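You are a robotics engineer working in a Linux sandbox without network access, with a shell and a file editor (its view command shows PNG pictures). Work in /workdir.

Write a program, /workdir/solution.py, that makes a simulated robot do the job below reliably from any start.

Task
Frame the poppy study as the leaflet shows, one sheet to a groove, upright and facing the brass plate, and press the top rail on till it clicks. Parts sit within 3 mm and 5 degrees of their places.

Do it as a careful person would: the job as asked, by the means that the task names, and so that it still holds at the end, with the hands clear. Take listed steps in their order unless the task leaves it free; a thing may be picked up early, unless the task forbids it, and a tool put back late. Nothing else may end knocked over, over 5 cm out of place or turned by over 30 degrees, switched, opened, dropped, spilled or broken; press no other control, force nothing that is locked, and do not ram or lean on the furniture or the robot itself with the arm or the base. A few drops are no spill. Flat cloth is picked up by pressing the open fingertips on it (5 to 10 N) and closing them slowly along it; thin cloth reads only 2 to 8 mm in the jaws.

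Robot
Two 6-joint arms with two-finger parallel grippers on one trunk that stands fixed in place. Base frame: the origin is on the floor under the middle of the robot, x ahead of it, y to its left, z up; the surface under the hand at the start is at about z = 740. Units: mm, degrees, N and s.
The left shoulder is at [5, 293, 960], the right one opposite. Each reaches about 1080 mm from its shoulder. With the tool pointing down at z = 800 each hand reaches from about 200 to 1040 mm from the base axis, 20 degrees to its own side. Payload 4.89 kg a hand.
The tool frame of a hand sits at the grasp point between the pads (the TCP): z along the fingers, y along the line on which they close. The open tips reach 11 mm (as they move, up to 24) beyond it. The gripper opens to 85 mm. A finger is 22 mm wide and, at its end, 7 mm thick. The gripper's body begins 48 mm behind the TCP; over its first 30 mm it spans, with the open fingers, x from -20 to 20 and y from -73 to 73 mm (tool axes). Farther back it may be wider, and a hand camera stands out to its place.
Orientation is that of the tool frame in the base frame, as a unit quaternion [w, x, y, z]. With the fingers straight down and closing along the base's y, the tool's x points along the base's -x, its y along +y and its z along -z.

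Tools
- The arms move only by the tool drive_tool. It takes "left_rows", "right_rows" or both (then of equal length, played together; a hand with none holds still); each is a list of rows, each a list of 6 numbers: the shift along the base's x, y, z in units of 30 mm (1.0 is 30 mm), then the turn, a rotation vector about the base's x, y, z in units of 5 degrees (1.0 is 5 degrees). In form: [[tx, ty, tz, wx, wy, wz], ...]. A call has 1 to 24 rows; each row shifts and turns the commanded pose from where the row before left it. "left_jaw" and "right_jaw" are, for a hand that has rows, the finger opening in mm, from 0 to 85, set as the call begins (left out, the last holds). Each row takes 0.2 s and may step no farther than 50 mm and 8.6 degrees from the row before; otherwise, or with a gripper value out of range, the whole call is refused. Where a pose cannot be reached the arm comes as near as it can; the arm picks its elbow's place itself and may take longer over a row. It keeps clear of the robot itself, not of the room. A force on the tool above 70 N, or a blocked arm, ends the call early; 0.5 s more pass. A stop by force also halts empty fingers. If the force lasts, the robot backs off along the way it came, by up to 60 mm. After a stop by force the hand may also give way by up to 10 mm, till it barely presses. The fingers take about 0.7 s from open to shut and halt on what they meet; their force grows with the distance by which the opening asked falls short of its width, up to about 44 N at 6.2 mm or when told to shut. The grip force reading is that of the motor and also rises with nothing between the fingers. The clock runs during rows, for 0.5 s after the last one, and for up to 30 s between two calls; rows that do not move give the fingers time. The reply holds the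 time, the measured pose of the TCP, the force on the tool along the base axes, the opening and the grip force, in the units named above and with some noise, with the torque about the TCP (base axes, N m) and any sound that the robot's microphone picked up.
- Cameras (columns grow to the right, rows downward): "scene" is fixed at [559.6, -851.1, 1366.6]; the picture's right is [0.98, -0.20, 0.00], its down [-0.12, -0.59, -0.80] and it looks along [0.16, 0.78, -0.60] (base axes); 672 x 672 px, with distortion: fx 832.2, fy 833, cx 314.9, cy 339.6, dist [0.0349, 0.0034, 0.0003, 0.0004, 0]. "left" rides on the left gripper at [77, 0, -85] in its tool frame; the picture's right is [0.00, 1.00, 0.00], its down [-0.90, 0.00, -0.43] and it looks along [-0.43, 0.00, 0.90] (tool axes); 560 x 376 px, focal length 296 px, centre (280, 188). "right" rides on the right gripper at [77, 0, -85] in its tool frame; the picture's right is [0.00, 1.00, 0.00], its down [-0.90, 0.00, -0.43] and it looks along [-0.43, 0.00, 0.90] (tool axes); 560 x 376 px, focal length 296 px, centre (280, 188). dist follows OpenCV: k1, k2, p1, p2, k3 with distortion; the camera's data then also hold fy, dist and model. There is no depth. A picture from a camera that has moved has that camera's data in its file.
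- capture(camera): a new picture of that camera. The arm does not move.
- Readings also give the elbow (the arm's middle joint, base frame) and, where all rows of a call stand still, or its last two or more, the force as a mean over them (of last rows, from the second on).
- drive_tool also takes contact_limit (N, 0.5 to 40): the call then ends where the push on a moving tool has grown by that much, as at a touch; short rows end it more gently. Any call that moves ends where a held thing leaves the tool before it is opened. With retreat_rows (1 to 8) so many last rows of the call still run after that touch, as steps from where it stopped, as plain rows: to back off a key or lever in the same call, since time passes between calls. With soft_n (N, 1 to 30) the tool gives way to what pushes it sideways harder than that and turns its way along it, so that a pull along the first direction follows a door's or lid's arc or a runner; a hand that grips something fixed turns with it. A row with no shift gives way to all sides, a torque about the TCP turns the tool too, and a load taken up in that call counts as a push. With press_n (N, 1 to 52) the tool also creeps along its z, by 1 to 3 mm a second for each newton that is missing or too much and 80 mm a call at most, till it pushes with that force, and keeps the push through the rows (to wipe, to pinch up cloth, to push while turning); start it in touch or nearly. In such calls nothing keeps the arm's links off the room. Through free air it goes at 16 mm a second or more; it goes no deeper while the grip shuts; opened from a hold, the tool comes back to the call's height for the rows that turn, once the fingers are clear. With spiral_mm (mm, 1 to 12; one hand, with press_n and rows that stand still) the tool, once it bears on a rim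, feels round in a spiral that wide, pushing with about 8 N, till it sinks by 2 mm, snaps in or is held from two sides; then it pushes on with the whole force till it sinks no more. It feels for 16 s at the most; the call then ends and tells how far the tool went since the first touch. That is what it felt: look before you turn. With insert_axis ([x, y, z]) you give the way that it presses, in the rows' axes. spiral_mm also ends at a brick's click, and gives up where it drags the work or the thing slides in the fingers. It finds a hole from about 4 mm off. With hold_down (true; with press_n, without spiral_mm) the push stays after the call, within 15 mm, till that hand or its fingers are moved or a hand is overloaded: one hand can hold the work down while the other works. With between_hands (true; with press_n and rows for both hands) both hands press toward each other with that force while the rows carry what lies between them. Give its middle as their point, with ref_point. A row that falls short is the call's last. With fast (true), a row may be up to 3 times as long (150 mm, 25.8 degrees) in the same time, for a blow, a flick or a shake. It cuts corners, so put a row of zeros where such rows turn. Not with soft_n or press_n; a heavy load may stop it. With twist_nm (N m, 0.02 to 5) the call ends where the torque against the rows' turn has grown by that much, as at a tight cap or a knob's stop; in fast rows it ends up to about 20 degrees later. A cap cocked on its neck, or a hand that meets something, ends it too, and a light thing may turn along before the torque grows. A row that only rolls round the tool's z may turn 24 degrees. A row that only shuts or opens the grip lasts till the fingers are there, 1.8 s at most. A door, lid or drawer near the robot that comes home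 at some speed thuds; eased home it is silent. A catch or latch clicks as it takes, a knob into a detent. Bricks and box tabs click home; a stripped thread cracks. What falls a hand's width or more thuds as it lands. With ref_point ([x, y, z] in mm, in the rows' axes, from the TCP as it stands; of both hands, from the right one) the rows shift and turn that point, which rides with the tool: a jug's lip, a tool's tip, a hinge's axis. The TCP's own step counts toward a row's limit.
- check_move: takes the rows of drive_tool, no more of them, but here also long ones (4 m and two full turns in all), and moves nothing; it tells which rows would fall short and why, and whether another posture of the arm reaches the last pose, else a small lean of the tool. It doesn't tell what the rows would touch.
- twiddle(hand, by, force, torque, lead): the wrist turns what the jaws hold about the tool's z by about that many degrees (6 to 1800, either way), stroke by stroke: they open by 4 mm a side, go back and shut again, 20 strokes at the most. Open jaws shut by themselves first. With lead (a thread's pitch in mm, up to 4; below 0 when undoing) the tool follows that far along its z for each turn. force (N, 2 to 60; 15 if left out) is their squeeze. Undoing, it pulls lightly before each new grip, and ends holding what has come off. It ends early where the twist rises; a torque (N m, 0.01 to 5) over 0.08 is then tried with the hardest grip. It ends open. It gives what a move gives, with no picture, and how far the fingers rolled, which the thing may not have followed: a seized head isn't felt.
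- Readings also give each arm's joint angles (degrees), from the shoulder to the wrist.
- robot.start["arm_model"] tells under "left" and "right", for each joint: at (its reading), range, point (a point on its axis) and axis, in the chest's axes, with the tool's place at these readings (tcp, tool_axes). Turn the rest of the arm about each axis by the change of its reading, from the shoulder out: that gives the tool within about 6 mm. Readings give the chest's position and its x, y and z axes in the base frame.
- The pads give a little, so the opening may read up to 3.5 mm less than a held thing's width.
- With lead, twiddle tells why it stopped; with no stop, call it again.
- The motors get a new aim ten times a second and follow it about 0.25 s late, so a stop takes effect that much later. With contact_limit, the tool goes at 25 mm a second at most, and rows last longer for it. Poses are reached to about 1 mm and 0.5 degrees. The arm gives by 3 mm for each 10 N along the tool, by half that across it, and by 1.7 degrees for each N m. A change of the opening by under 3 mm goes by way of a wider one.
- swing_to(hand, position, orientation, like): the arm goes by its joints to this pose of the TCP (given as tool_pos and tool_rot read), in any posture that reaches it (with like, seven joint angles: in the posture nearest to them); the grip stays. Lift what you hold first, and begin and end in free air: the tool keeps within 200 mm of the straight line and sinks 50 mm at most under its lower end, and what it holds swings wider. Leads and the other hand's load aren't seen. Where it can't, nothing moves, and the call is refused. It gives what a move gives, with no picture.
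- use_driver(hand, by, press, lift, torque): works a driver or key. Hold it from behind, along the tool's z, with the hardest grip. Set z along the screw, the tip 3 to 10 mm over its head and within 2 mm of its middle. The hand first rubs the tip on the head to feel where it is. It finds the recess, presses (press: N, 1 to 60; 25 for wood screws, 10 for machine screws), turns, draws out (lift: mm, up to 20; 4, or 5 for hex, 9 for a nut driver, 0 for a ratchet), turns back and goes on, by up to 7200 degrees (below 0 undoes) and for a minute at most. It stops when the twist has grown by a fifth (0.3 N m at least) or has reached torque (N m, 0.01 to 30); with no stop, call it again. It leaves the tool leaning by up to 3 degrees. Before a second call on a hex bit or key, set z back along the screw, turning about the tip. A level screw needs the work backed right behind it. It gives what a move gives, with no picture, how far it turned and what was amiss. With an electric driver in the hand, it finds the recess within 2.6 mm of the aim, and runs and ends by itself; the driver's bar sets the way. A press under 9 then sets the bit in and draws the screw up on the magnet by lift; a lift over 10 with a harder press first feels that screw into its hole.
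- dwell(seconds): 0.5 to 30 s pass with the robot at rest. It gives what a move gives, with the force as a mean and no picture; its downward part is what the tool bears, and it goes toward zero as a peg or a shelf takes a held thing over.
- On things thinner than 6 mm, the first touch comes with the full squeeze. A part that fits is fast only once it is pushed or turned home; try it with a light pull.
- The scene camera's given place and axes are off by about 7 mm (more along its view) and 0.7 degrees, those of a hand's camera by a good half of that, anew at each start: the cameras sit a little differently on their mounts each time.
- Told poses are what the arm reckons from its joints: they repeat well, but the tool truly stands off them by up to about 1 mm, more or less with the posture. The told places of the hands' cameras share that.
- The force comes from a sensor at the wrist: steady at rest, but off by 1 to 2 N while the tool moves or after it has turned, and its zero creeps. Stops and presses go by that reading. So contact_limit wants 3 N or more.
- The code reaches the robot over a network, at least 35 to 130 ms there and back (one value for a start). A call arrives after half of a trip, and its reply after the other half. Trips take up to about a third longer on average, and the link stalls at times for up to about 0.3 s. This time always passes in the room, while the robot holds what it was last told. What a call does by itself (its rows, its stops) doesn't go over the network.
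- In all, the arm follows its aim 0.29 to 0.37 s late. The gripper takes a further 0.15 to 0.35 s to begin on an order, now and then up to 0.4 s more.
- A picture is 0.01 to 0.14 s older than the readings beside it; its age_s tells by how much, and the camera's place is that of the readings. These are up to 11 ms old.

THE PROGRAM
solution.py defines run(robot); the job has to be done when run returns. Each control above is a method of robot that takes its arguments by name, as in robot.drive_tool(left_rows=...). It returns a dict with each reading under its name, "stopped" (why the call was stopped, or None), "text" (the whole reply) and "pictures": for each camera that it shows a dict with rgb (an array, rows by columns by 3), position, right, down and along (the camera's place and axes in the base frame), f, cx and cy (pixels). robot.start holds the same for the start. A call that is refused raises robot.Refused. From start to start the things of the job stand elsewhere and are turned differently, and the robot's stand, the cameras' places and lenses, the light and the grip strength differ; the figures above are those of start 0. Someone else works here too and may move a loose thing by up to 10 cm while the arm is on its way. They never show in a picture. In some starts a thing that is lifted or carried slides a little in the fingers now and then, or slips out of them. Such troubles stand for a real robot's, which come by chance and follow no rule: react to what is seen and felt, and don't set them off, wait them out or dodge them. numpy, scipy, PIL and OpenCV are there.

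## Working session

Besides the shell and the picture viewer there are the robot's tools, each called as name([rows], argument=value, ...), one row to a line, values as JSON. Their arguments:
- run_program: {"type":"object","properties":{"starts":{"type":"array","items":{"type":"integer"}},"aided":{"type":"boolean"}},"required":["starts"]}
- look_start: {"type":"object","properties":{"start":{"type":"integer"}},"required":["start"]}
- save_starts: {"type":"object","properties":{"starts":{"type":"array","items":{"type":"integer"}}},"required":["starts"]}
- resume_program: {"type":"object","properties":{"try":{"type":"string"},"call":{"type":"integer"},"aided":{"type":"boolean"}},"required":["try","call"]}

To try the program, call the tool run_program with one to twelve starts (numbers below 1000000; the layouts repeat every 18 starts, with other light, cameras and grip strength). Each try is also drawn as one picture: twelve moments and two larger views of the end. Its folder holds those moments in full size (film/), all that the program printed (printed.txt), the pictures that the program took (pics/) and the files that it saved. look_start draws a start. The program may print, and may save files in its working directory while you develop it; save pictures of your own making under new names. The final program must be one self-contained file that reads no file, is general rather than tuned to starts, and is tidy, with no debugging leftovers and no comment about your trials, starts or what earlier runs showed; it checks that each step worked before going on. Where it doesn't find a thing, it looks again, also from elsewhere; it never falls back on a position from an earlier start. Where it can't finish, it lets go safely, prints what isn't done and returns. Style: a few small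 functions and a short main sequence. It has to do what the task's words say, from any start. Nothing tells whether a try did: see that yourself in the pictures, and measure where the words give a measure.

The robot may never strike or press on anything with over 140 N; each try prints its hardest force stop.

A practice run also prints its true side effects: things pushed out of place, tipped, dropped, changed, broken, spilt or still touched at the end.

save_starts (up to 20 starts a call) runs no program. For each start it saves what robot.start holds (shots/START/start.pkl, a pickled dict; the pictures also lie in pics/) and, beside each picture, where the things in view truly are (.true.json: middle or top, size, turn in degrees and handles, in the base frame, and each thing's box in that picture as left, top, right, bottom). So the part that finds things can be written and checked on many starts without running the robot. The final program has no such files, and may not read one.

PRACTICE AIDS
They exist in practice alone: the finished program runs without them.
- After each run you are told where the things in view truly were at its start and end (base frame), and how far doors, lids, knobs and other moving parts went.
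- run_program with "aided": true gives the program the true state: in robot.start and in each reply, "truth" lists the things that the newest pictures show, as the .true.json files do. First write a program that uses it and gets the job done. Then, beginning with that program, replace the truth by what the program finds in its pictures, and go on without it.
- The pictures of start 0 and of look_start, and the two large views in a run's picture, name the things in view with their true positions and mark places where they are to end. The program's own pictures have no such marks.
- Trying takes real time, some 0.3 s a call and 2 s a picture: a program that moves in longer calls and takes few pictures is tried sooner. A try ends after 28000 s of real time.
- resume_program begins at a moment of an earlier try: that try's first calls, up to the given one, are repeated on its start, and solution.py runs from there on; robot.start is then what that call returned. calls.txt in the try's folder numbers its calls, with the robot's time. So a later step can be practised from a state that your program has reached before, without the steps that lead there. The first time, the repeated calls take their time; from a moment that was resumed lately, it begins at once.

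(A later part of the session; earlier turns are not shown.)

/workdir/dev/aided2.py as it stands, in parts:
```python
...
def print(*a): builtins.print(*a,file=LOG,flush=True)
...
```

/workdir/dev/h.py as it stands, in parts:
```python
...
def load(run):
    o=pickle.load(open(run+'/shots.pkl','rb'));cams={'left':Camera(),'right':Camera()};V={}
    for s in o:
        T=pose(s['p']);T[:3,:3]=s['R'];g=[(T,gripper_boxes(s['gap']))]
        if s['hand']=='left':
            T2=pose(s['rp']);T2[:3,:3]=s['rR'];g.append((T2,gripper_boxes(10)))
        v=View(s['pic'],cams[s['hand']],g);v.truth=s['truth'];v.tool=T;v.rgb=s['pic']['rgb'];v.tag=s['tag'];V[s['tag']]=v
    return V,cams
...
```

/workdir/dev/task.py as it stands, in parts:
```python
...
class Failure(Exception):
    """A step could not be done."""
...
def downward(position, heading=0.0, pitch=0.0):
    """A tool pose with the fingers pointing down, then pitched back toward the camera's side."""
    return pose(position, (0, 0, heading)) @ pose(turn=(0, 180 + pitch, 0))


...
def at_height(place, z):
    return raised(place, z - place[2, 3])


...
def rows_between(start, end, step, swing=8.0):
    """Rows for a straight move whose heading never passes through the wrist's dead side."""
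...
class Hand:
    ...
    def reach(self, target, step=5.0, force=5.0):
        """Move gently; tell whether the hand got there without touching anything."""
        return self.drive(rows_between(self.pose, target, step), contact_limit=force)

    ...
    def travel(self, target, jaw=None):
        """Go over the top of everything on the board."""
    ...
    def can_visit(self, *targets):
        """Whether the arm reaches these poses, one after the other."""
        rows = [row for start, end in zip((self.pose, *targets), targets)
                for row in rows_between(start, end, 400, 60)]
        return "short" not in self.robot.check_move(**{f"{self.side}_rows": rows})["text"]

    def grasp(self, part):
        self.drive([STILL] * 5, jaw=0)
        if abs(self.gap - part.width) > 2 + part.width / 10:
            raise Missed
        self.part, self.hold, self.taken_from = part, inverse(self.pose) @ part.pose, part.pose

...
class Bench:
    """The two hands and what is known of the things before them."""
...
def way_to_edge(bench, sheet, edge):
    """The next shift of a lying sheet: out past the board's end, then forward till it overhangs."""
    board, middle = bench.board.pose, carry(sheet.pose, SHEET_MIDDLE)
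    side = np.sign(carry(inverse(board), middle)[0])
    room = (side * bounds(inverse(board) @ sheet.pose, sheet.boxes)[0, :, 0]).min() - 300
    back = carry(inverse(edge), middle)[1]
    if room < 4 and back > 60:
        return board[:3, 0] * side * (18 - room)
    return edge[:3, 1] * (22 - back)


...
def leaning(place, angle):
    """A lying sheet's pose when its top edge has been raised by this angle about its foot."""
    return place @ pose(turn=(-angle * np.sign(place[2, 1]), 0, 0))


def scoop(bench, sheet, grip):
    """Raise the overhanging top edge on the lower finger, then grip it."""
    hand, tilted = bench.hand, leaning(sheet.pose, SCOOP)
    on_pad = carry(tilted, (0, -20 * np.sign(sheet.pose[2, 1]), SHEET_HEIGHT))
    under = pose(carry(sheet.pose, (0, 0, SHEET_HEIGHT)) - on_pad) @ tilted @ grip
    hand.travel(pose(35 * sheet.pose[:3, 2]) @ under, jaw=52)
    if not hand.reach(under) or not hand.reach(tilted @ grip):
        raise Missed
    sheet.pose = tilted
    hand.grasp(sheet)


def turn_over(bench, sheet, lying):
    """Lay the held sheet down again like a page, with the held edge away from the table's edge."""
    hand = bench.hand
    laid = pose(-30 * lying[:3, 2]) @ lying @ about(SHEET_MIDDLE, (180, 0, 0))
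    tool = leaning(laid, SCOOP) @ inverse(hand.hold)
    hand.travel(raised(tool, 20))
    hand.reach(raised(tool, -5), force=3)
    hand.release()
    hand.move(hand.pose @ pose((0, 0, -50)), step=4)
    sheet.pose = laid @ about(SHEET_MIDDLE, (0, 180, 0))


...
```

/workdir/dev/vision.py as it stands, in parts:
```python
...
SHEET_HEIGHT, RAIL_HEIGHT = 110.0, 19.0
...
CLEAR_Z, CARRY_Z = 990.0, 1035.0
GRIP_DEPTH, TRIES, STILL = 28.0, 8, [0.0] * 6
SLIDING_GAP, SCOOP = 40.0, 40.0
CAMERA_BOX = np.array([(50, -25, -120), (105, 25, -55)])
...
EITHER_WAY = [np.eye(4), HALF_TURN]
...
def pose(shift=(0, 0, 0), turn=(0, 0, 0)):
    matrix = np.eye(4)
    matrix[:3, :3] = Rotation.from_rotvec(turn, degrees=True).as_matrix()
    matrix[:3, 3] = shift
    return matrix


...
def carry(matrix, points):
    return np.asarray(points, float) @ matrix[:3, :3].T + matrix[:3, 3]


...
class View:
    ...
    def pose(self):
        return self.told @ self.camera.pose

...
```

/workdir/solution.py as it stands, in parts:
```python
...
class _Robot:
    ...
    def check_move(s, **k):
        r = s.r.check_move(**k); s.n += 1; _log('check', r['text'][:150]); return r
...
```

```bash
cd /workdir && cat dev/mk.sh dev/tail.py dev/trace.txt dev/g.py; ls dev; ls runs | tail -5
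```

```text
#!/bin/bash
cd /workdir
cat dev/vision.py dev/task.py > dev/sol.py
if [ "$1" = clean ]; then cp dev/sol.py solution.py; else
(cat dev/sol.py; echo; echo "TRACE='$(cat dev/trace.txt)'.split()"; echo "HOOK=dict($1)"; cat dev/tail.py) > solution.py; fi
python3 -c "import ast;ast.parse(open('solution.py').read())"; wc -l dev/sol.py


# ======== DEBUG TAIL ========
import pickle, builtins, time, traceback
np.set_printoptions(precision=2, suppress=True, linewidth=200)
_LOG = open('log.txt', 'w'); _TR = {}; _V = []; _B = []; _D = [0]
def _log(*a): builtins.print(' ' * _D[0] + ' '.join(str(x) for x in a), file=_LOG, flush=True)
def _show(t):
    if t.pose is None: return t.name + ' None'
    y = yaw_of(t.pose)
    if abs(t.pose[2, 1]) > .6: return f'{t.name} mid{carry(t.pose, (0, 0, 55))} x{t.pose[:3, 0]} top{t.pose[:3, 2]}'
    return f'{t.name} mid{carry(t.pose, (0, 0, t.boxes[:, 1, 2].max() / 2))} yaw {y:.2f} tilt{twist(pose(turn=(0, 0, -y)) @ t.pose)[3:5]}'
def _upd(r):
    for t in r.get('truth') or []:
        if 'size' in t:
            v = (t['centre'], t['yaw'], t['tilt'], t['foot_top_z'])
            if _TR.get(t['name']) != v: _log('      *', t['name'], v)
            _TR[t['name']] = v
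class _Robot:
    def __init__(s, r): s.r = r; s.start = r.start; s.Refused = r.Refused; s.n = 0; _upd(r.start)
    def __getattr__(s, k): return getattr(s.r, k)
    def capture(s, **k):
        r = s.r.capture(**k); s.n += 1; s.pic = r['pictures'][k['camera']]; _upd(r); return r
    def check_move(s, **k):
        r = s.r.check_move(**k); s.n += 1; _log('check', r['text'][:150]); return r
    def drive_tool(s, **k):
        l = s.r.drive_tool(**k); s.n += 1
        for h in ('left', 'right'):
            if h + '_rows' not in k: continue
            T = np.eye(4); T[:3, :3] = Rotation.from_quat(np.roll(l[h + '_tool_rot'], -1)).as_matrix()
            extra = [x for x in l['text'].split('\n') if not x.startswith(('left', 'right', 'chest', 'time', 'stopped'))]
            _log(f'#{s.n}', l['time_s'], h[0], l[h + '_tool_pos'], round(yaw_of(T), 1), 'F', l[h + '_wrist_force'], 'gap', l[h + '_finger_gap'], l[h + '_finger_force'],
                 {a: b for a, b in k.items() if 'rows' not in a} or '', ('STOP ' + l['stopped'].split(':', 1)[-1][:45]) if l['stopped'] else '', extra or '')
        _upd(l); return l
_look = Bench.look
def _look2(self, hand, tool=None, jaw=None):
    v = _look(self, hand, tool, jaw); v.n = len(_V); _log('view', v.n, hand.side)
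    if not _B: _B.append(self)
    _V.append(dict(pic=self.robot.pic, hand=hand.side, grippers=v.grippers, truth=dict(_TR), view=v, cam=hand.camera.pose, poses={t.name: t.pose for t in self.scene()}))
    return v
Bench.look = _look2
def _wrap(name, after=None):
    f = globals()[name]
    def g(*a, **k):
        names = [x.name for x in a if isinstance(x, Thing)]
        if not after: _log('==', name, *names); _D[0] += 1
        try:
            r = f(*a, **k)
        except Exception as e:
            _log('!!', name, repr(e)); raise
        finally:
            if not after: _D[0] -= 1
        if after: after(r, *a, **k)
        elif isinstance(r, (bool, np.bool_)): _log('->', name, r)
        return r
    globals()[name] = g
_Q = [0]
_bf = best_fit
def best_fit(views, scene, thing, guesses, *a, **k):
    _Q[0] += 1; r = _bf(views, scene, thing, guesses, *a, **k); _Q[0] -= 1
    _log('best_fit', [v.n for v in views], len(guesses), f'{r:.2f}', _show(thing)); return r
def _afit(r, views, scene, doubts, *a, **k):
    if _Q[0]: return
    _Q[0] += 1
    for i in doubts:
        _log('fit', [v.n for v in views], *((_show(i), np.array([support([v], i, scene) for v in views])) if isinstance(i, Thing) else ('cam', twist(i.pose))))
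    _Q[0] -= 1
    for v in views: _V[v.n].update(cam=v.camera.pose, poses={t.name: t.pose for t in scene})
_wrap('fit', _afit)
_wrap('support', lambda r, v, t, s: _Q[0] or _log('support', [x.n for x in v], t.name, f'{r:.2f}'))
_wrap('misfit', lambda r, p, q: r > 20 or _log('misfit', f'{r:.2f}', twist(inverse(q) @ p)))
_wrap('colour_of', lambda r, v, t, *a: _log('colour', t.name, r))
for _n in TRACE:
    if _n in globals(): _wrap(_n)
# HOOK: topple a sheet on purpose to practise picking it up
_pfs = pick_from_stand; _done = set()
def pick_from_stand(bench, sheet, seat):
    ok = _pfs(bench, sheet, seat); hand = bench.hand
    way = HOOK.get(sheet.name.split()[0])
    if ok and way and sheet.name not in _done:
        _done.add(sheet.name); _log('HOOK topple', sheet.name, way)
        base = sheet.pose @ pose((0, 7 * way, 19.5))
        hand.move(raised(hand.pose, 24), step=8)
        hand.move(raised(base @ pose(turn=(-8 * way, 0, 0)) @ inverse(hand.hold), 3), step=8)
        hand.part = None
        hand.drive([STILL] * 2 + [[0, 0, 1.2, 0, 0, 0]] * 3 + [STILL] * 3, jaw=60)
        raise Missed
    return ok
_run = run
def run(robot):
    try: _run(_Robot(robot))
    finally:
        _log('cpu', time.process_time())
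        pickle.dump([{k: x for k, x in v.items() if k != 'view'} for v in _V], open('views.pkl', 'wb'))
survey name_sheets measure line_up pick_from_stand pick_fallen slide scoop turn_over find_table_edge make_room lower_sheet feel_seated frame_sheet pick_rail press_rail fit_rail
import sys, pickle, importlib.util
sys.path.insert(0,'/workdir/dev')
import numpy as np, cv2
np.set_printoptions(precision=2, suppress=True, linewidth=200)
exec(open('/workdir/dev/vision.py').read()+open('/workdir/dev/task.py').read())
def views_of(run):
    D=pickle.load(open(f'/workdir/runs/{run}/views.pkl','rb')); V=[]
    for d in D:
        c=Camera(); c.pose=d['cam']; v=View(d['pic'],c,d['grippers']); v.d=d; V.append(v)
    return V
def things_of(v):
    T=dict((t.name,t) for t in [make_board(),make_frame(),make_rail(),make_sheet("backing board", 4), make_sheet("poppy study", 4),make_sheet("window mount", 3), make_sheet("glass pane", 3, clear=True)])
    for n,p in v.d['poses'].items(): T[n].pose=p
    return T
def show(t):
    y=yaw_of(t.pose)
    if abs(t.pose[2, 1]) > .6: return f'{t.name} mid{carry(t.pose, (0, 0, 55))} x{t.pose[:3, 0]} top{t.pose[:3, 2]}'
    return f'{t.name} mid{carry(t.pose, (0, 0, t.boxes[:, 1, 2].max() / 2))} yaw {y:.2f} tilt{twist(pose(turn=(0, 0, -y)) @ t.pose)[3:5]}'
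def draw(views, things, name='a', k=1.0, cols=2):
    ims=[]
    for v in views:
        im=cv2.resize(v.d['pic']['rgb'],None,fx=k,fy=k,interpolation=cv2.INTER_CUBIC).copy()
        for t in things:
            if t.pose is None: continue
            w=carry(t.pose,t.points); s=v.shows(w,[x for x in things if x.pose is not None])
            for p in v.pixels(w[s]): cv2.circle(im,(int(round((p[0]+.5)*k-.5)),int(round((p[1]+.5)*k-.5))),0,(255,0,255),-1)
        ims.append(im)
    while len(ims)%cols and len(ims)>cols: ims.append(np.zeros_like(ims[0]))
    im=np.vstack([np.hstack(ims[i:i+cols]) for i in range(0,len(ims),cols)])
    cv2.imwrite(f'/workdir/v/{name}.png',im[...,::-1])
aided1.py
aided2.py
ana1.py
col.py
dims.py
g.py
geo1.py
geo2.py
h.py
m3.npy
mk.sh
sheet.py
sol.py
t1.py
t2.py
t3.py
t4.py
t5.py
tail.py
task.py
task_v1.py
trace.txt
vision.py
012_start36
013_start36
014_start36
015_start36
016_start36
```

```bash
cd /workdir && ls runs/016_start36; tail -50 runs/016_start36/log.txt | cut -c1-230; tail -3 runs/016_start36/calls.txt | cut -c1-900
```

```text
calls.txt
film
film.png
log.txt
pics
printed.txt
solution.py
views.pkl
  -> slide True
  #218 399.9 r [573.9, -623.2, 990.2] 2.1 F [0.1, 0.0, -0.4] gap 40.0 0.0   
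  #219 401.6 r [563.8, -622.3, 1119.6] -0.1 F [-0.1, 0.1, -0.2] gap 40.0 0.1   
  view 59 right
  #221 403.5 r [693.4, -621.8, 1119.4] -0.1 F [0.2, -0.4, 0.2] gap 40.0 0.1   
  view 60 right
  best_fit [59, 60] 36 0.98 poppy study mid[ 574.58 -606.06  744.95] x[ 0.04 -1.    0.  ] top[-1.   -0.04 -0.03]
  misfit 18.64 [-18.09  -3.58  -2.53   2.41   0.33   0.28]
  == slide poppy study
   check every row is in reach
   #224 407.1 r [574.7, -606.5, 990.2] 2.6 F [0.1, 0.0, -0.3] gap 40.0 0.0 {'right_jaw': 40.0}  
   #225 409.0 r [574.6, -605.5, 792.6] 2.1 F [-0.3, -0.5, 0.1] gap 40.0 0.1 {'right_jaw': 40.0}  
   #226 411.2 r [574.4, -606.4, 766.2] 2.6 F [0.3, 0.1, 1.2] gap 40.0 0.1 {'contact_limit': 3} STOP  the force on the tool changed by as much as  
   #227 412.6 r [574.3, -606.5, 766.1] 2.6 F [-1.1, 0.2, 4.9] gap 40.0 0.6 {'press_n': 6}  
   #228 414.4 r [575.5, -623.9, 766.0] 2.6 F [-0.9, 3.9, 7.2] gap 40.3 1.0 {'press_n': 6}  
         * poppy study ([576.0, -624.0, 742.0], -88.0, 90, [740.0, 744.0])
  -> slide True
  #229 416.5 r [574.5, -624.7, 987.2] 2.6 F [-0.2, -0.1, -0.4] gap 40.0 0.1   
  #230 418.3 r [565.3, -621.6, 1120.1] -0.2 F [0.5, 0.3, -0.2] gap 40.0 0.1   
  view 61 right
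  #232 420.2 r [695.6, -622.5, 1118.7] 0.2 F [0.0, 0.2, -0.1] gap 40.0 0.0   
  view 62 right
  best_fit [61, 62] 36 1.00 poppy study mid[ 576.19 -623.48  743.14] x[ 0.04 -1.    0.  ] top[-1.   -0.04  0.  ]
  misfit 4.12 [-0.6  -3.76 -1.23 -1.99 -0.07 -0.12]
  == slide poppy study
   check every row is in reach
   #235 423.8 r [576.0, -623.0, 990.7] 1.9 F [0.0, 0.1, -0.3] gap 40.0 0.1 {'right_jaw': 40.0}  
   #236 425.9 r [576.6, -623.9, 790.7] 2.4 F [-0.4, 0.5, -0.1] gap 40.0 0.0 {'right_jaw': 40.0}  
   #237 428.1 r [575.8, -624.2, 766.3] 2.4 F [0.7, -0.1, 1.1] gap 40.0 0.1 {'contact_limit': 3} STOP  the force on the tool changed by as much as  
   #238 429.4 r [575.8, -624.2, 766.1] 2.4 F [-1.2, -0.1, 6.5] gap 40.0 0.6 {'press_n': 6}  
   #239 433.2 r [520.4, -623.2, 766.2] 2.4 F [3.9, -0.1, 7.2] gap 40.0 0.8 {'press_n': 6}  
         * poppy study ([520.0, -624.0, 742.0], -91.0, 90, [740.0, 744.0])
  -> slide True
  #240 435.4 r [518.4, -623.3, 987.7] 2.4 F [0.4, -0.1, -0.3] gap 40.0 0.1   
        * poppy study ([519.0, -624.0, 742.0], -91.0, 90, [740.0, 744.0])
  #241 437.1 r [540.8, -621.6, 1119.6] -0.2 F [0.3, -0.5, -0.6] gap 40.0 0.1   
  view 63 right
  #243 438.8 r [640.2, -620.8, 1119.1] 0.3 F [0.1, -0.1, -0.3] gap 40.0 0.1   
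  view 64 right
  best_fit [63, 64] 36 1.00 poppy study mid[ 520.07 -623.56  744.05] x[-0.01 -1.    0.  ] top[-1.    0.01 -0.04]
  misfit 5.90 [ 2.92  3.23 -0.05  2.41 -3.    0.13]
  == scoop poppy study
   #245 444.2 r [446.2, -622.0, 990.4] -90.8 F [-0.2, -2.5, -2.0] gap 52.0 0.1 {'right_jaw': 52}  
   #246 445.8 r [446.2, -622.8, 873.5] -90.9 F [-0.6, -2.6, -2.0] gap 52.0 0.0 {'right_jaw': 52}  
   #247 446.7 r [446.2, -622.9, 873.6] -91.2 F [-0.5, -2.5, -1.9] gap 52.0 0.0 {'right_jaw': 52}  
   !! scoop Failure('the right hand cannot get to [ 446. -623.  754.]')
  !! pick_fallen Failure('the right hand cannot get to [ 446. -623.  754.]')
 !! frame_sheet Failure('the right hand cannot get to [ 446. -623.  754.]')
#248 448.7 r [446.2, -621.9, 1035.4] -91.0 F [-0.3, -2.5, -2.0] gap 52.0 0.0   
cpu 29.733523341
246 445.8 s drive_tool
247 446.7 s drive_tool
248 448.7 s drive_tool
```

```bash
cd /workdir && cat dev/vision.py dev/task.py > solution.py && cat >> solution.py <<'EOF'

def run(robot):
    b = Bench(robot); h = b.hand
    np.set_printoptions(precision=1, suppress=True, linewidth=200)
    print(h.pose, robot.start['right_joint angles'])
    t = at_height(h.pose, 754)
    print(robot.check_move(right_rows=rows_between(h.pose, t, 400, 60))['text'])
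    for side, hand in (('right', b.hand), ('left', b.watcher)):
      for y in ((-700, -620, -520, -400, -200, 0, 100, 200) if side == 'right' else (-100, 0, 100, 200, 300)):
        out = []
        for x in (420, 480):
          for sc in (40, 50, 60):
            s = ''
            for hd in (-90, 90):
                t = pose((x, y, 754), (0, -(90 - sc), 0)) @ downward((0, 0, 0), hd)
                rows = rows_between(hand.pose, at_height(t, 990), 400, 60) + rows_between(at_height(t, 990), t, 400, 60)
                s += 'x' if 'short' in robot.check_move(**{side + '_rows': rows})['text'] else 'o'
            out.append(f'{x}/{sc}:{s}')
        print(side, y, *out)
EOF
```

```text
(no output)
```

resume_program(try="016_start36", call=247, aided=true)

```text
start 36: the program ran to its end; ended at 464 s after 157 calls; force stops 0; side effects: none; picture: runs/017_start36/film.png
truly, at the start (base frame, mm): box frame middle [722.0, -228.0, 822.0], turned -89.0 degrees; glass pane middle [634.0, -24.0, 803.0], turned -89.0 degrees; window mount middle [753.0, -433.0, 803.0], turned -89.0 degrees; poppy study middle [640.0, -434.0, 803.0], turned -89.0 degrees; backing board middle [744.0, -23.0, 803.0], turned -89.0 degrees; top rail middle [602.0, -230.0, 757.0], turned -89.0 degrees; framing board middle [682.0, -229.0, 753.0], turned -89.0 degrees
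truly, at the end (base frame, mm): box frame middle [722.0, -228.0, 822.0], turned -89.0 degrees; glass pane middle [634.0, -24.0, 803.0], turned -89.0 degrees; window mount middle [754.0, -433.0, 803.0], turned -89.0 degrees; poppy study middle [519.0, -624.0, 742.0], turned -91.0 degrees; backing board middle [735.0, -228.0, 830.0], turned 91.0 degrees; top rail middle [602.0, -230.0, 757.0], turned -89.0 degrees; yellow painting shirt middle [671.0, 385.0, 764.0], its own corners (two of the hem, then the upper outer ends) [[647.0, 412.0, 741.0], [634.0, 364.0, 742.0], [696.0, 294.0, 741.0], [576.0, 463.0, 743.0]], the middle of its top edge [674.0, 426.0, 741.0], 25% lying open; red duster middle [669.0, -953.0, 754.0], its own corners [[752.0, -892.0, 741.0], [749.0, -1006.0, 741.0], [678.0, -1067.0, 741.0], [548.0, -923.0, 741.0]], 42% lying open
[[   0.     0.6    0.8  446. ]
 [   1.    -0.    -0.  -622.7]
 [  -0.     0.8   -0.6  873.7]
 [   0.     0.     0.     1. ]] [-74.5, 12.7, 0.0, 159.0, 192.2, 40.7, 26.1]
right hand would fall short: row 1 (row 1: the arm would meet the robot's body; short by 120.0 mm and 0.0 degrees; no clear posture reaches the last pose from here; it does with the tool turned by [0.0, 15.0, 0.0] degrees about the base axes)
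right -700 420/40:oo 420/50:oo 420/60:oo 480/40:oo 480/50:oo 480/60:oo
right -620 420/40:xx 420/50:oo 420/60:oo 480/40:oo 480/50:oo 480/60:oo
right -520 420/40:xx 420/50:xx 420/60:xx 480/40:xx 480/50:oo 480/60:oo
right -400 420/40:xx 420/50:xx 420/60:xx 480/40:xx 480/50:xx 480/60:xo
right -200 420/40:xx 420/50:xo 420/60:xo 480/40:xo 480/50:xo 480/60:xo
right 0 420/40:xx 420/50:xo 420/60:xo 480/40:xo 480/50:xo 480/60:xo
right 100 420/40:xo 420/50:xo 420/60:xo 480/40:xo 480/50:xo 480/60:xo
right 200 420/40:xx 420/50:xo 420/60:xx 480/40:xo 480/50:xo 480/60:xo
left -100 420/40:oo 420/50:oo 420/60:oo 480/40:oo 480/50:oo 480/60:oo
left 0 420/40:xx 420/50:oo 420/60:oo 480/40:oo 480/50:oo 480/60:oo
left 100 420/40:xx 420/50:oo 420/60:oo 480/40:oo 480/50:oo 480/60:oo
left 200 420/40:xx 420/50:oo 420/60:oo 480/40:oo 480/50:oo 480/60:oo
left 300 420/40:xx 420/50:xx 420/60:xx 480/40:xx 480/50:oo 480/60:oo
```

```bash
cd /workdir && ls shots | tr '\n' ' '; python3 - <<'EOF'
import json,glob,re
for s in range(18):
    fs=glob.glob(f'shots/{s}/**/*scene*.true.json',recursive=True)
    if not fs: print(s,'none'); continue
    d=json.load(open(fs[0]))
    L=d if isinstance(d,list) else d.get('things',d)
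    out=[]
    for t in L:
        n=t['name']
        if n in ('framing board',): out.insert(0,f"B{t['centre'][:2]} {t['yaw']}")
        elif n not in ('box frame','glass pane','window mount','poppy study','backing board','top rail'):
            out.append(f"{n[:14]}{[int(x) for x in (t.get('centre') or t.get('middle') or [0,0])[:2]]}")
    print(s,*out)
EOF
```

```text
0 1 10 11 12 13 14 15 16 17 2 3 4 5 6 7 8 9 0 B[682.0, -229.0] -89.0 yellow paintin[671, 385]
1
2 B[727.0, -308.0] -91.0
3 B[682.0, -250.0] -90.0 yellow paintin[671, 385]
4 B[687.0, -277.0] -88.0
5 B[687.0, -209.0] -91.0
6 B[681.0, -236.0] -88.0
7 B[732.0, -250.0] -90.0
8
9 B[693.0, -256.0] -90.0
10 B[678.0, -332.0] -87.0
11 yellow paintin[671, 335]
12 B[734.0, -235.0] -88.0
13 B[682.0, -250.0] -90.0
14 B[682.0, -200.0] -90.0
15 B[730.0, -238.0] -88.0
16 B[685.0, -236.0] -88.0
17 B[683.0, -354.0] -88.0
```

View /workdir/runs/016_start36/film.png

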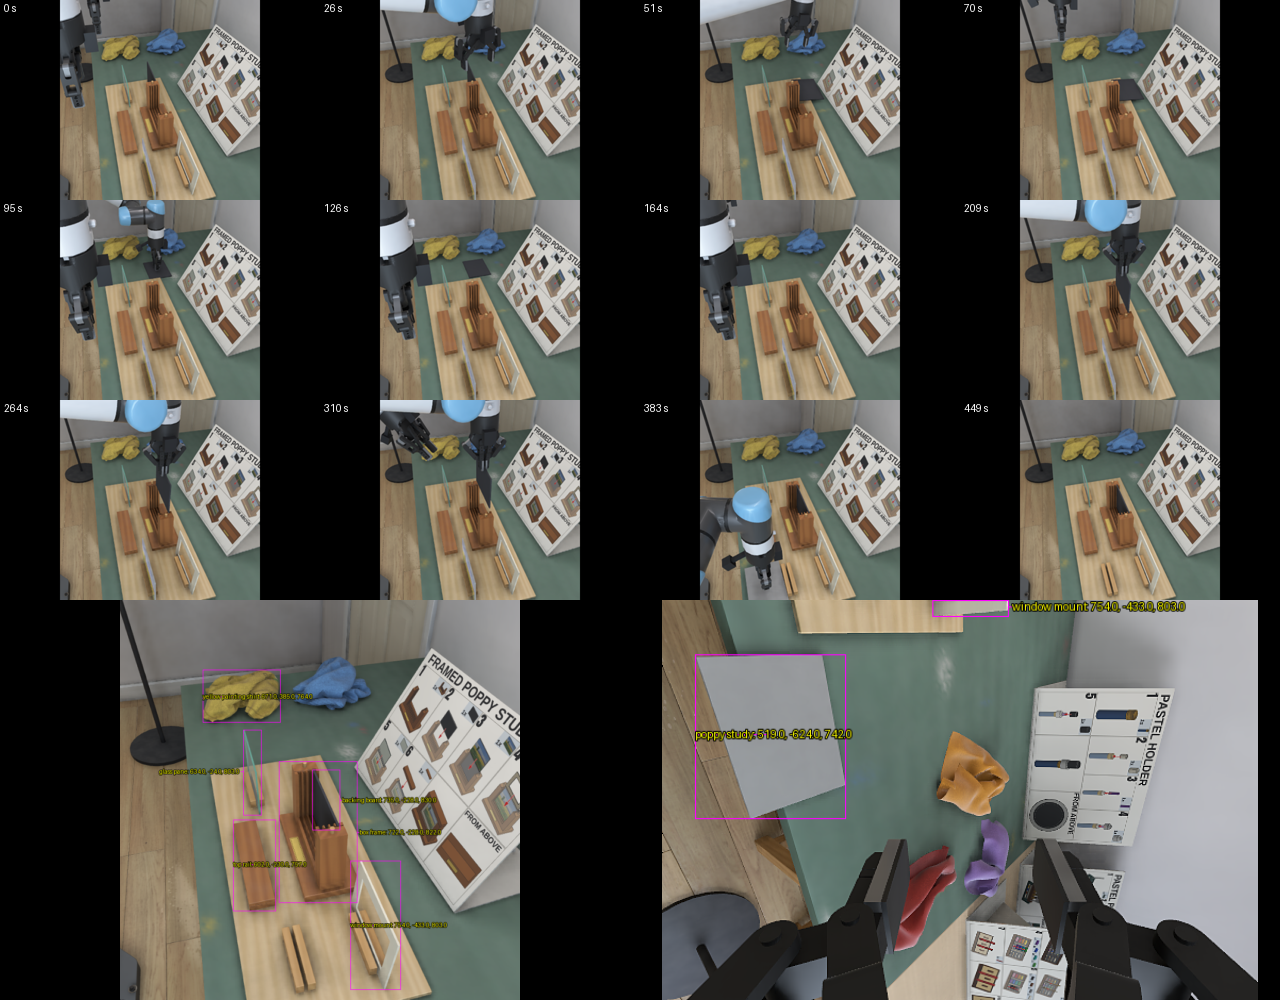

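```bash
cd /workdir && python3 - <<'EOF'
s=open('dev/task.py').read()
a=s.index('def scoop('); b=s.index('def turn_over(')
s=s[:a]+'''def scoop(bench, sheet, grip):
    """Raise the overhanging top edge on the lower finger, then grip it."""
    hand = bench.hand
    for slope, turn in product(SCOOP_SLOPES, EITHER_WAY):
        tilted = leaning(sheet.pose, slope)
        on_pad = carry(tilted, (0, -20 * np.sign(sheet.pose[2, 1]), SHEET_HEIGHT))
        under = pose(carry(sheet.pose, (0, 0, SHEET_HEIGHT)) - on_pad) @ tilted @ grip @ turn
        start = pose(35 * sheet.pose[:3, 2]) @ under
        if hand.can_visit(at_height(start, CLEAR_Z), start, under):
            break
    else:
        raise Failure(f"the fallen {sheet.name} is out of reach")
    hand.travel(start, jaw=52)
    if not hand.reach(under) or not hand.reach(tilted @ grip @ turn):
        raise Missed
    sheet.pose = tilted
    hand.grasp(sheet)


'''+s[b:]
s=s.replace("leaning(laid, SCOOP)","leaning(laid, SCOOP_SLOPES[0])")
open('dev/task.py','w').write(s)
v=open('dev/vision.py').read()
v=v.replace("SLIDING_GAP, SCOOP = 40.0, 40.0","SLIDING_GAP, SCOOP_SLOPES = 40.0, (40, 50, 60)")
open('dev/vision.py','w').write(v)
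EOF
dev/mk.sh "poppy=-1"
```

```text
994 dev/sol.py
```

run_program(starts=[36,41], aided=true)

```text
start 36: the program ran to its end; ended at 549 s after 327 calls; force stops 0; side effects: none; picture: runs/018_start36/film.png
truly, at the start (base frame, mm): box frame middle [722.0, -228.0, 822.0], turned -89.0 degrees; glass pane middle [634.0, -24.0, 803.0], turned -89.0 degrees; window mount middle [753.0, -433.0, 803.0], turned -89.0 degrees; poppy study middle [640.0, -434.0, 803.0], turned -89.0 degrees; backing board middle [744.0, -23.0, 803.0], turned -89.0 degrees; top rail middle [602.0, -230.0, 757.0], turned -89.0 degrees; framing board middle [682.0, -229.0, 753.0], turned -89.0 degrees
truly, at the end (base frame, mm): box frame middle [722.0, -228.0, 822.0], turned -89.0 degrees; glass pane middle [634.0, -25.0, 803.0], turned -89.0 degrees; window mount middle [753.0, -433.0, 803.0], turned -89.0 degrees; poppy study middle [538.0, -630.0, 742.0], turned -97.0 degrees; backing board middle [735.0, -229.0, 830.0], turned -89.0 degrees; top rail middle [602.0, -230.0, 757.0], turned -89.0 degrees; yellow painting shirt middle [671.0, 385.0, 764.0], its own corners (two of the hem, then the upper outer ends) [[647.0, 412.0, 741.0], [634.0, 364.0, 742.0], [696.0, 294.0, 741.0], [576.0, 463.0, 743.0]], the middle of its top edge [674.0, 426.0, 741.0], 25% lying open
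Stopped: the poppy study does not go into its groove. Not fitted: poppy study, window mount, glass pane, top rail.

start 41: the program ran to its end; ended at 534 s after 323 calls; force stops 0; side effects: none; picture: runs/018_start41/film.png
truly, at the start (base frame, mm): box frame middle [704.0, -253.0, 822.0], turned 165.0 degrees; glass pane middle [647.0, -3.0, 803.0], turned -91.0 degrees; window mount middle [750.0, -415.0, 803.0], turned -91.0 degrees; poppy study middle [637.0, -413.0, 803.0], turned -91.0 degrees; backing board middle [757.0, -5.0, 803.0], turned -91.0 degrees; top rail middle [607.0, -45.0, 757.0], turned 88.0 degrees
truly, at the end (base frame, mm): box frame middle [704.0, -253.0, 822.0], turned 165.0 degrees; window mount middle [751.0, -415.0, 803.0], turned -91.0 degrees; poppy study middle [539.0, -608.0, 742.0], turned -95.0 degrees; backing board middle [700.0, -266.0, 830.0], turned 165.0 degrees
Stopped: the poppy study does not go into its groove. Not fitted: poppy study, window mount, glass pane, top rail.
```

```bash
cd /workdir && grep -n "== scoop" runs/018_start36/log.txt | head; n=$(grep -n "== scoop" runs/018_start36/log.txt | head -1 | cut -d: -f1); sed -n "$((n-2)),$((n+45))p" runs/018_start36/log.txt | cut -c1-230
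```

```text
228:  == scoop poppy study
281:  == scoop poppy study
333:  == scoop poppy study
386:  == scoop poppy study
439:  == scoop poppy study
492:  == scoop poppy study
544:  == scoop poppy study
  best_fit [27, 28] 36 1.00 poppy study mid[ 520.04 -622.81  743.28] x[-0.01 -1.   -0.01] top[-1.    0.01 -0.01]
  misfit 3.78 [ 2.27  0.35 -0.05  0.49 -2.14 -0.42]
  == scoop poppy study
   check right hand would fall short: row 3 (row 3: the arm would meet the robot's body; short by 15.0 mm and 0.0 degrees; another posture of the arm reaches t
   check right hand would fall short: row 3 (row 3: the arm would meet the robot's body; short by 18.0 mm and 0.0 degrees; another posture of the arm reaches t
   check every row is in reach
   #111 191.4 r [447.4, -622.5, 989.4] -91.1 F [-0.1, -2.7, -1.6] gap 52.0 0.1 {'right_jaw': 52}  
   #112 193.6 r [447.5, -623.0, 752.6] -91.1 F [0.1, -2.8, -1.8] gap 52.0 0.0 {'right_jaw': 52}  
   #113 196.0 r [483.1, -622.0, 752.0] -91.2 F [-0.7, 0.1, -0.1] gap 52.0 0.0 {'contact_limit': 5.0}  
   #114 199.9 r [507.0, -623.8, 824.5] -91.1 F [0.2, -0.1, -0.3] gap 52.0 0.1 {'contact_limit': 5.0}  
         * poppy study ([542.0, -624.0, 742.0], -91.0, 90, [740.0, 744.0])
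   #115 202.5 r [507.0, -623.8, 824.5] -91.1 F [0.3, 0.2, 0.0] gap 0.0 29.6 {'right_jaw': 0}  
   !! scoop Missed()
  !! pick_fallen Missed()
 #116 204.4 r [507.0, -623.8, 824.5] -91.1 F [0.2, 0.3, -0.2] gap 18.0 0.0 {'right_jaw': 18.0}  
 == pick_from_stand poppy study
  #117 206.4 r [506.9, -623.4, 989.7] -91.2 F [0.3, -0.1, -0.3] gap 18.0 0.1   
  #118 210.0 r [576.2, -434.8, 987.6] 1.5 F [-0.1, 1.9, 1.2] gap 30.1 0.1 {'right_jaw': 30}  
  view 29 right
  #120 213.4 r [639.0, -433.8, 989.6] -89.5 F [1.8, -0.4, 0.0] gap 30.1 0.1   
  #121 214.8 r [641.1, -434.0, 939.5] -88.9 F [1.4, 0.0, 0.2] gap 30.1 0.0   
  view 30 right
  fit [29, 30] framing board mid[ 681.99 -227.98  757.6 ] yaw -89.05 tilt[-0.  0.] [0.81 0.81]
  best_fit [29, 30] 9 0.44 poppy study mid[ 640.6  -456.66  804.28] yaw -88.77 tilt[0.31 0.01]
 -> pick_from_stand False
 == pick_fallen poppy study
  #123 216.6 r [641.1, -433.9, 990.0] -88.9 F [1.4, -0.1, -0.1] gap 30.1 0.0   
  #124 219.9 r [576.2, -433.8, 1119.8] 0.1 F [0.8, 2.4, 1.9] gap 30.1 0.1   
  view 31 right
  #126 221.8 r [706.2, -432.8, 1118.7] 0.1 F [0.9, 2.4, 1.8] gap 30.1 0.0   
  view 32 right
  best_fit [31, 32] 36 1.00 poppy study mid[ 541.69 -622.81  744.1 ] x[-0.01 -1.   -0.01] top[-1.    0.01 -0.  ]
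  == find_table_edge poppy study
   #128 225.9 r [569.9, -623.9, 1043.1] -0.0 F [1.2, 2.4, 2.0] gap 30.1 0.1   
   view 33 right
   #130 227.4 r [610.3, -623.2, 1042.5] 0.1 F [0.6, 2.4, 1.4] gap 30.1 0.1   
   view 34 right
   best_fit [33, 34] 24 1.00 table's edge mid[ 497.89 -231.04  740.  ] yaw -90.00 tilt[-0.  0.]
  == slide poppy study
   check every row is in reach
   #133 229.5 r [541.8, -623.2, 989.8] -0.8 F [0.9, 1.9, 2.0] gap 40.0 0.0 {'right_jaw': 40.0}  
   #134 231.4 r [541.8, -622.5, 791.5] -0.8 F [0.6, 2.1, 2.0] gap 40.0 0.0 {'right_jaw': 40.0}  
   #135 233.6 r [541.8, -622.6, 766.2] -0.8 F [0.3, 0.6, 0.7] gap 40.0 0.1 {'contact_limit': 3} STOP  the force on the tool changed by as much as  
   #136 235.0 r [541.8, -622.7, 766.1] -0.8 F [-1.0, 1.1, 7.3] gap 40.0 0.4 {'press_n': 6}  
   #137 237.0 r [522.1, -623.1, 766.3] -0.8 F [3.5, 0.8, 6.1] gap 40.0 0.1 {'press_n': 6}  
         * poppy study ([522.0, -624.0, 742.0], -91.0, 90, [740.0, 744.0])
  -> slide True
  #138 239.1 r [520.4, -622.5, 987.8] -0.8 F [-0.1, 0.6, -0.7] gap 40.0 0.0   
```

```bash
cd /workdir && python3 - <<'EOF'
s=open('dev/task.py').read()
s=s.replace('''    return edge[:3, 1] * (22 - back)
''','''    shift = edge[:3, 1] * (22 - back)
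    if middle[1] < board[1, 3]:
        shift[1] = min(shift[1], BESIDE_ARM - middle[1])
    return shift
''')
open('dev/task.py','w').write(s)
v=open('dev/vision.py').read()
v=v.replace("SLIDING_GAP, SCOOP_SLOPES = 40.0, (40, 50, 60)","SLIDING_GAP, SCOOP_SLOPES, BESIDE_ARM = 40.0, (30, 35, 40), -710.0")
open('dev/vision.py','w').write(v)
s=open('dev/task.py').read().replace("leaning(laid, SCOOP_SLOPES[0])","leaning(laid, 40)")
open('dev/task.py','w').write(s)
EOF
dev/mk.sh "poppy=-1"
```

```text
997 dev/sol.py
```

run_program(starts=[36,41], aided=true)

```text
start 36: the program ran to its end; ended at 448 s after 267 calls; force stops 0; side effects: none; picture: runs/019_start36/film.png
truly, at the start (base frame, mm): box frame middle [722.0, -228.0, 822.0], turned -89.0 degrees; glass pane middle [634.0, -24.0, 803.0], turned -89.0 degrees; window mount middle [753.0, -433.0, 803.0], turned -89.0 degrees; poppy study middle [640.0, -434.0, 803.0], turned -89.0 degrees; backing board middle [744.0, -23.0, 803.0], turned -89.0 degrees; top rail middle [602.0, -230.0, 757.0], turned -89.0 degrees; framing board middle [682.0, -229.0, 753.0], turned -89.0 degrees
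truly, at the end (base frame, mm): box frame middle [722.0, -228.0, 822.0], turned -89.0 degrees; glass pane middle [708.0, -229.0, 830.0], turned -89.0 degrees; window mount middle [717.0, -228.0, 830.0], turned -89.0 degrees; poppy study middle [726.0, -229.0, 830.0], turned -89.0 degrees; top rail middle [722.0, -228.0, 896.0], turned -89.0 degrees; framing board middle [682.0, -229.0, 753.0], turned -89.0 degrees; frame leaflet middle [987.0, -190.0, 873.0], turned -85.0 degrees; yellow painting shirt middle [671.0, 385.0, 764.0], its own corners (two of the hem, then the upper outer ends) [[647.0, 412.0, 741.0], [634.0, 364.0, 742.0], [696.0, 294.0, 741.0], [576.0, 463.0, 743.0]], the middle of its top edge [674.0, 426.0, 741.0], 25% lying open
The study is framed and the top rail has clicked on.

start 41: the program ran to its end; ended at 478 s after 281 calls; force stops 0; side effects: none; picture: runs/019_start41/film.png
truly, at the start (base frame, mm): box frame middle [704.0, -253.0, 822.0], turned 165.0 degrees; glass pane middle [647.0, -3.0, 803.0], turned -91.0 degrees; window mount middle [750.0, -415.0, 803.0], turned -91.0 degrees; poppy study middle [637.0, -413.0, 803.0], turned -91.0 degrees; backing board middle [757.0, -5.0, 803.0], turned -91.0 degrees; top rail middle [607.0, -45.0, 757.0], turned 88.0 degrees
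truly, at the end (base frame, mm): box frame middle [704.0, -253.0, 822.0], turned 165.0 degrees; glass pane middle [707.0, -240.0, 830.0], turned 165.0 degrees; window mount middle [706.0, -249.0, 830.0], turned 165.0 degrees; poppy study middle [703.0, -258.0, 830.0], turned 165.0 degrees; backing board middle [700.0, -266.0, 830.0], turned 165.0 degrees; top rail middle [606.0, -43.0, 757.0], turned 88.0 degrees; framing board middle [687.0, -209.0, 753.0], turned -91.0 degrees
Stopped: the box frame is not to be seen. Not fitted: top rail.
```

```bash
cd /workdir && n=$(grep -n "== fit_rail" runs/019_start41/log.txt | head -1 | cut -d: -f1); sed -n "$((n-2)),$((n+45))p" runs/019_start41/log.txt | cut -c1-200; grep "best_fit.*box frame" runs/019_start41/log.txt runs/019_start36/log.txt | cut -c1-200
```

```text
  #203 346.3 r [709.3, -240.5, 952.4] -15.2 F [0.3, 0.2, -0.7] gap 0.0 18.3 {'right_jaw': 0}  
  #204 349.2 r [709.8, -240.0, 909.2] -15.2 F [-0.1, -0.4, 1.4] gap 0.0 13.1 {'contact_limit': 4} STOP  the force on the tool changed by as much as  
== fit_rail
 == pick_rail
  #205 352.7 l [448.7, 299.3, 1100.3] -0.0 F [-0.4, -0.8, -0.5] gap 85.1 0.0   
        * glass pane ([708.0, -240.0, 830.0], 165.0, 0, [775.0, 885.0])
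  #206 354.2 r [709.6, -239.9, 990.0] -15.2 F [-0.5, 0.1, 0.0] gap 0.0 18.1   
        * glass pane ([707.0, -240.0, 830.0], 165.0, 0, [775.0, 885.0])
  #207 356.0 r [640.3, -253.2, 1119.8] 0.1 F [-0.7, 0.5, 0.1] gap 0.0 18.2   
  view 54 right
  #209 357.8 r [760.4, -251.8, 1118.5] 0.1 F [-0.4, 0.1, 0.5] gap 0.0 17.9   
  view 55 right
  best_fit [54, 55] 12 0.88 box frame mid[ 704.33 -252.08  816.74] yaw 165.34 tilt[-0. -0.]
  #211 361.4 r [600.8, -260.3, 1120.1] 0.2 F [-0.1, -0.1, 0.4] gap 0.0 18.7   
  view 56 right
  #213 363.2 r [731.1, -259.2, 1119.4] -0.3 F [0.0, 0.4, 0.4] gap 0.0 18.4   
  view 57 right
  best_fit [56, 57] 18 0.97 top rail mid[607.22 -44.32 757.9 ] yaw -92.06 tilt[ 0.16 -0.22]
  #215 367.3 r [579.3, -70.9, 990.5] 44.1 F [-1.1, 0.1, 0.4] gap 62.3 0.1 {'right_jaw': 62}  
  #216 368.6 r [579.0, -71.2, 939.3] 44.0 F [-1.0, 0.3, 0.6] gap 62.3 0.1 {'right_jaw': 62}  
  view 58 right
  #218 370.0 r [578.9, -71.1, 989.9] 44.0 F [-1.3, 0.2, 0.2] gap 62.3 0.2   
  #219 372.1 r [607.2, -44.6, 990.5] 87.9 F [-1.5, 0.8, 0.8] gap 62.3 0.0   
  #220 373.5 r [607.6, -44.5, 930.3] 87.7 F [-1.0, 0.8, 1.0] gap 62.3 0.0   
  view 59 right
  fit [58, 59] framing board mid[ 687.73 -207.78  756.66] yaw -91.32 tilt[-0.01  0.01] [0.86 0.97]
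  best_fit [58, 59] 3 0.97 top rail mid[607.37 -44.18 758.43] yaw -92.13 tilt[-0.83 -0.5 ]
  #222 379.2 r [607.2, -62.4, 930.4] -91.9 F [0.3, -0.3, -0.1] gap 62.3 0.0 {'right_jaw': 62}  
  #223 381.4 r [607.7, -63.3, 817.3] -91.8 F [0.7, -0.4, 0.1] gap 62.3 0.1   
  view 60 right
  support [60] top rail 0.29
  !! pick_rail Missed()
 #225 383.0 r [607.7, -63.3, 817.4] -91.8 F [0.7, -0.4, -0.1] gap 62.3 0.0 {'right_jaw': 62}  
 == pick_rail
  #226 384.9 r [607.3, -63.8, 989.7] -91.8 F [0.7, -0.9, -0.5] gap 62.3 0.1   
  #227 388.3 r [639.8, -252.3, 1118.7] -0.5 F [-0.5, 0.5, 0.1] gap 62.3 0.1   
  view 61 right
  #229 390.1 r [760.4, -251.6, 1119.5] -0.0 F [-0.5, 0.0, 0.1] gap 62.3 0.1   
  view 62 right
  best_fit [61, 62] 12 0.89 box frame mid[ 704.4  -252.24  816.74] yaw 165.36 tilt[-0. -0.]
  #231 394.1 r [542.6, -80.8, 1120.0] 0.0 F [-0.3, 0.2, 0.5] gap 62.3 0.1   
  view 63 right
  #233 395.9 r [673.2, -79.7, 1119.0] -0.0 F [-0.4, 0.0, 0.5] gap 62.3 0.1   
  view 64 right
  best_fit [63, 64] 18 0.98 top rail mid[607.18 -43.55 758.34] yaw -92.05 tilt[-0.41 -0.61]
  #235 400.1 r [579.3, -70.6, 991.5] 44.0 F [-0.8, 0.1, 0.6] gap 62.3 0.0 {'right_jaw': 62}  
  #236 401.5 r [580.1, -69.9, 938.4] 44.0 F [-1.3, -0.2, 1.0] gap 62.3 0.0 {'right_jaw': 62}  
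  view 65 right
runs/019_start41/log.txt: best_fit [2, 3] 12 0.96 box frame mid[ 705.28 -252.99  820.33] yaw 165.52 tilt[-0. -0.]
runs/019_start41/log.txt: best_fit [47, 48] 12 0.85 box frame mid[ 704.43 -252.18  816.74] yaw 165.35 tilt[-0. -0.]
runs/019_start41/log.txt:  best_fit [54, 55] 12 0.88 box frame mid[ 704.33 -252.08  816.74] yaw 165.34 tilt[-0. -0.]
runs/019_start41/log.txt:  best_fit [61, 62] 12 0.89 box frame mid[ 704.4  -252.24  816.74] yaw 165.36 tilt[-0. -0.]
runs/019_start41/log.txt: best_fit [72, 73] 12 0.15 box frame mid[ 568.71 -189.35  816.37] yaw 177.49 tilt[-0.  0.]
runs/019_start41/log.txt: best_fit [73, 74] 12 0.00 box frame mid[ 568.71 -189.35  816.37] yaw 177.49 tilt[-0.  0.]
runs/019_start41/log.txt: best_fit [74, 75] 12 0.12 box frame mid[ 619.71 -519.84  817.48] yaw 2.59 tilt[-0. -0.]
runs/019_start41/log.txt: best_fit [75, 76] 12 0.46 box frame mid[ 704.32 -254.76  818.93] yaw 1.67 tilt[ 0. -0.]
runs/019_start41/log.txt: best_fit [76, 77] 12 0.16 box frame mid[ 687.75 -193.03  816.31] yaw 179.35 tilt[-0. -0.]
runs/019_start36/log.txt: best_fit [2, 3] 12 0.92 box frame mid[ 721.6  -220.56  815.17] yaw -89.07 tilt[0. 0.]
runs/019_start36/log.txt: best_fit [37, 38] 12 0.88 box frame mid[ 721.84 -227.56  817.81] yaw -89.11 tilt[0. 0.]
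runs/019_start36/log.txt:  best_fit [58, 59] 12 0.92 box frame mid[ 721.99 -227.55  818.04] yaw -89.12 tilt[-0.  0.]
```

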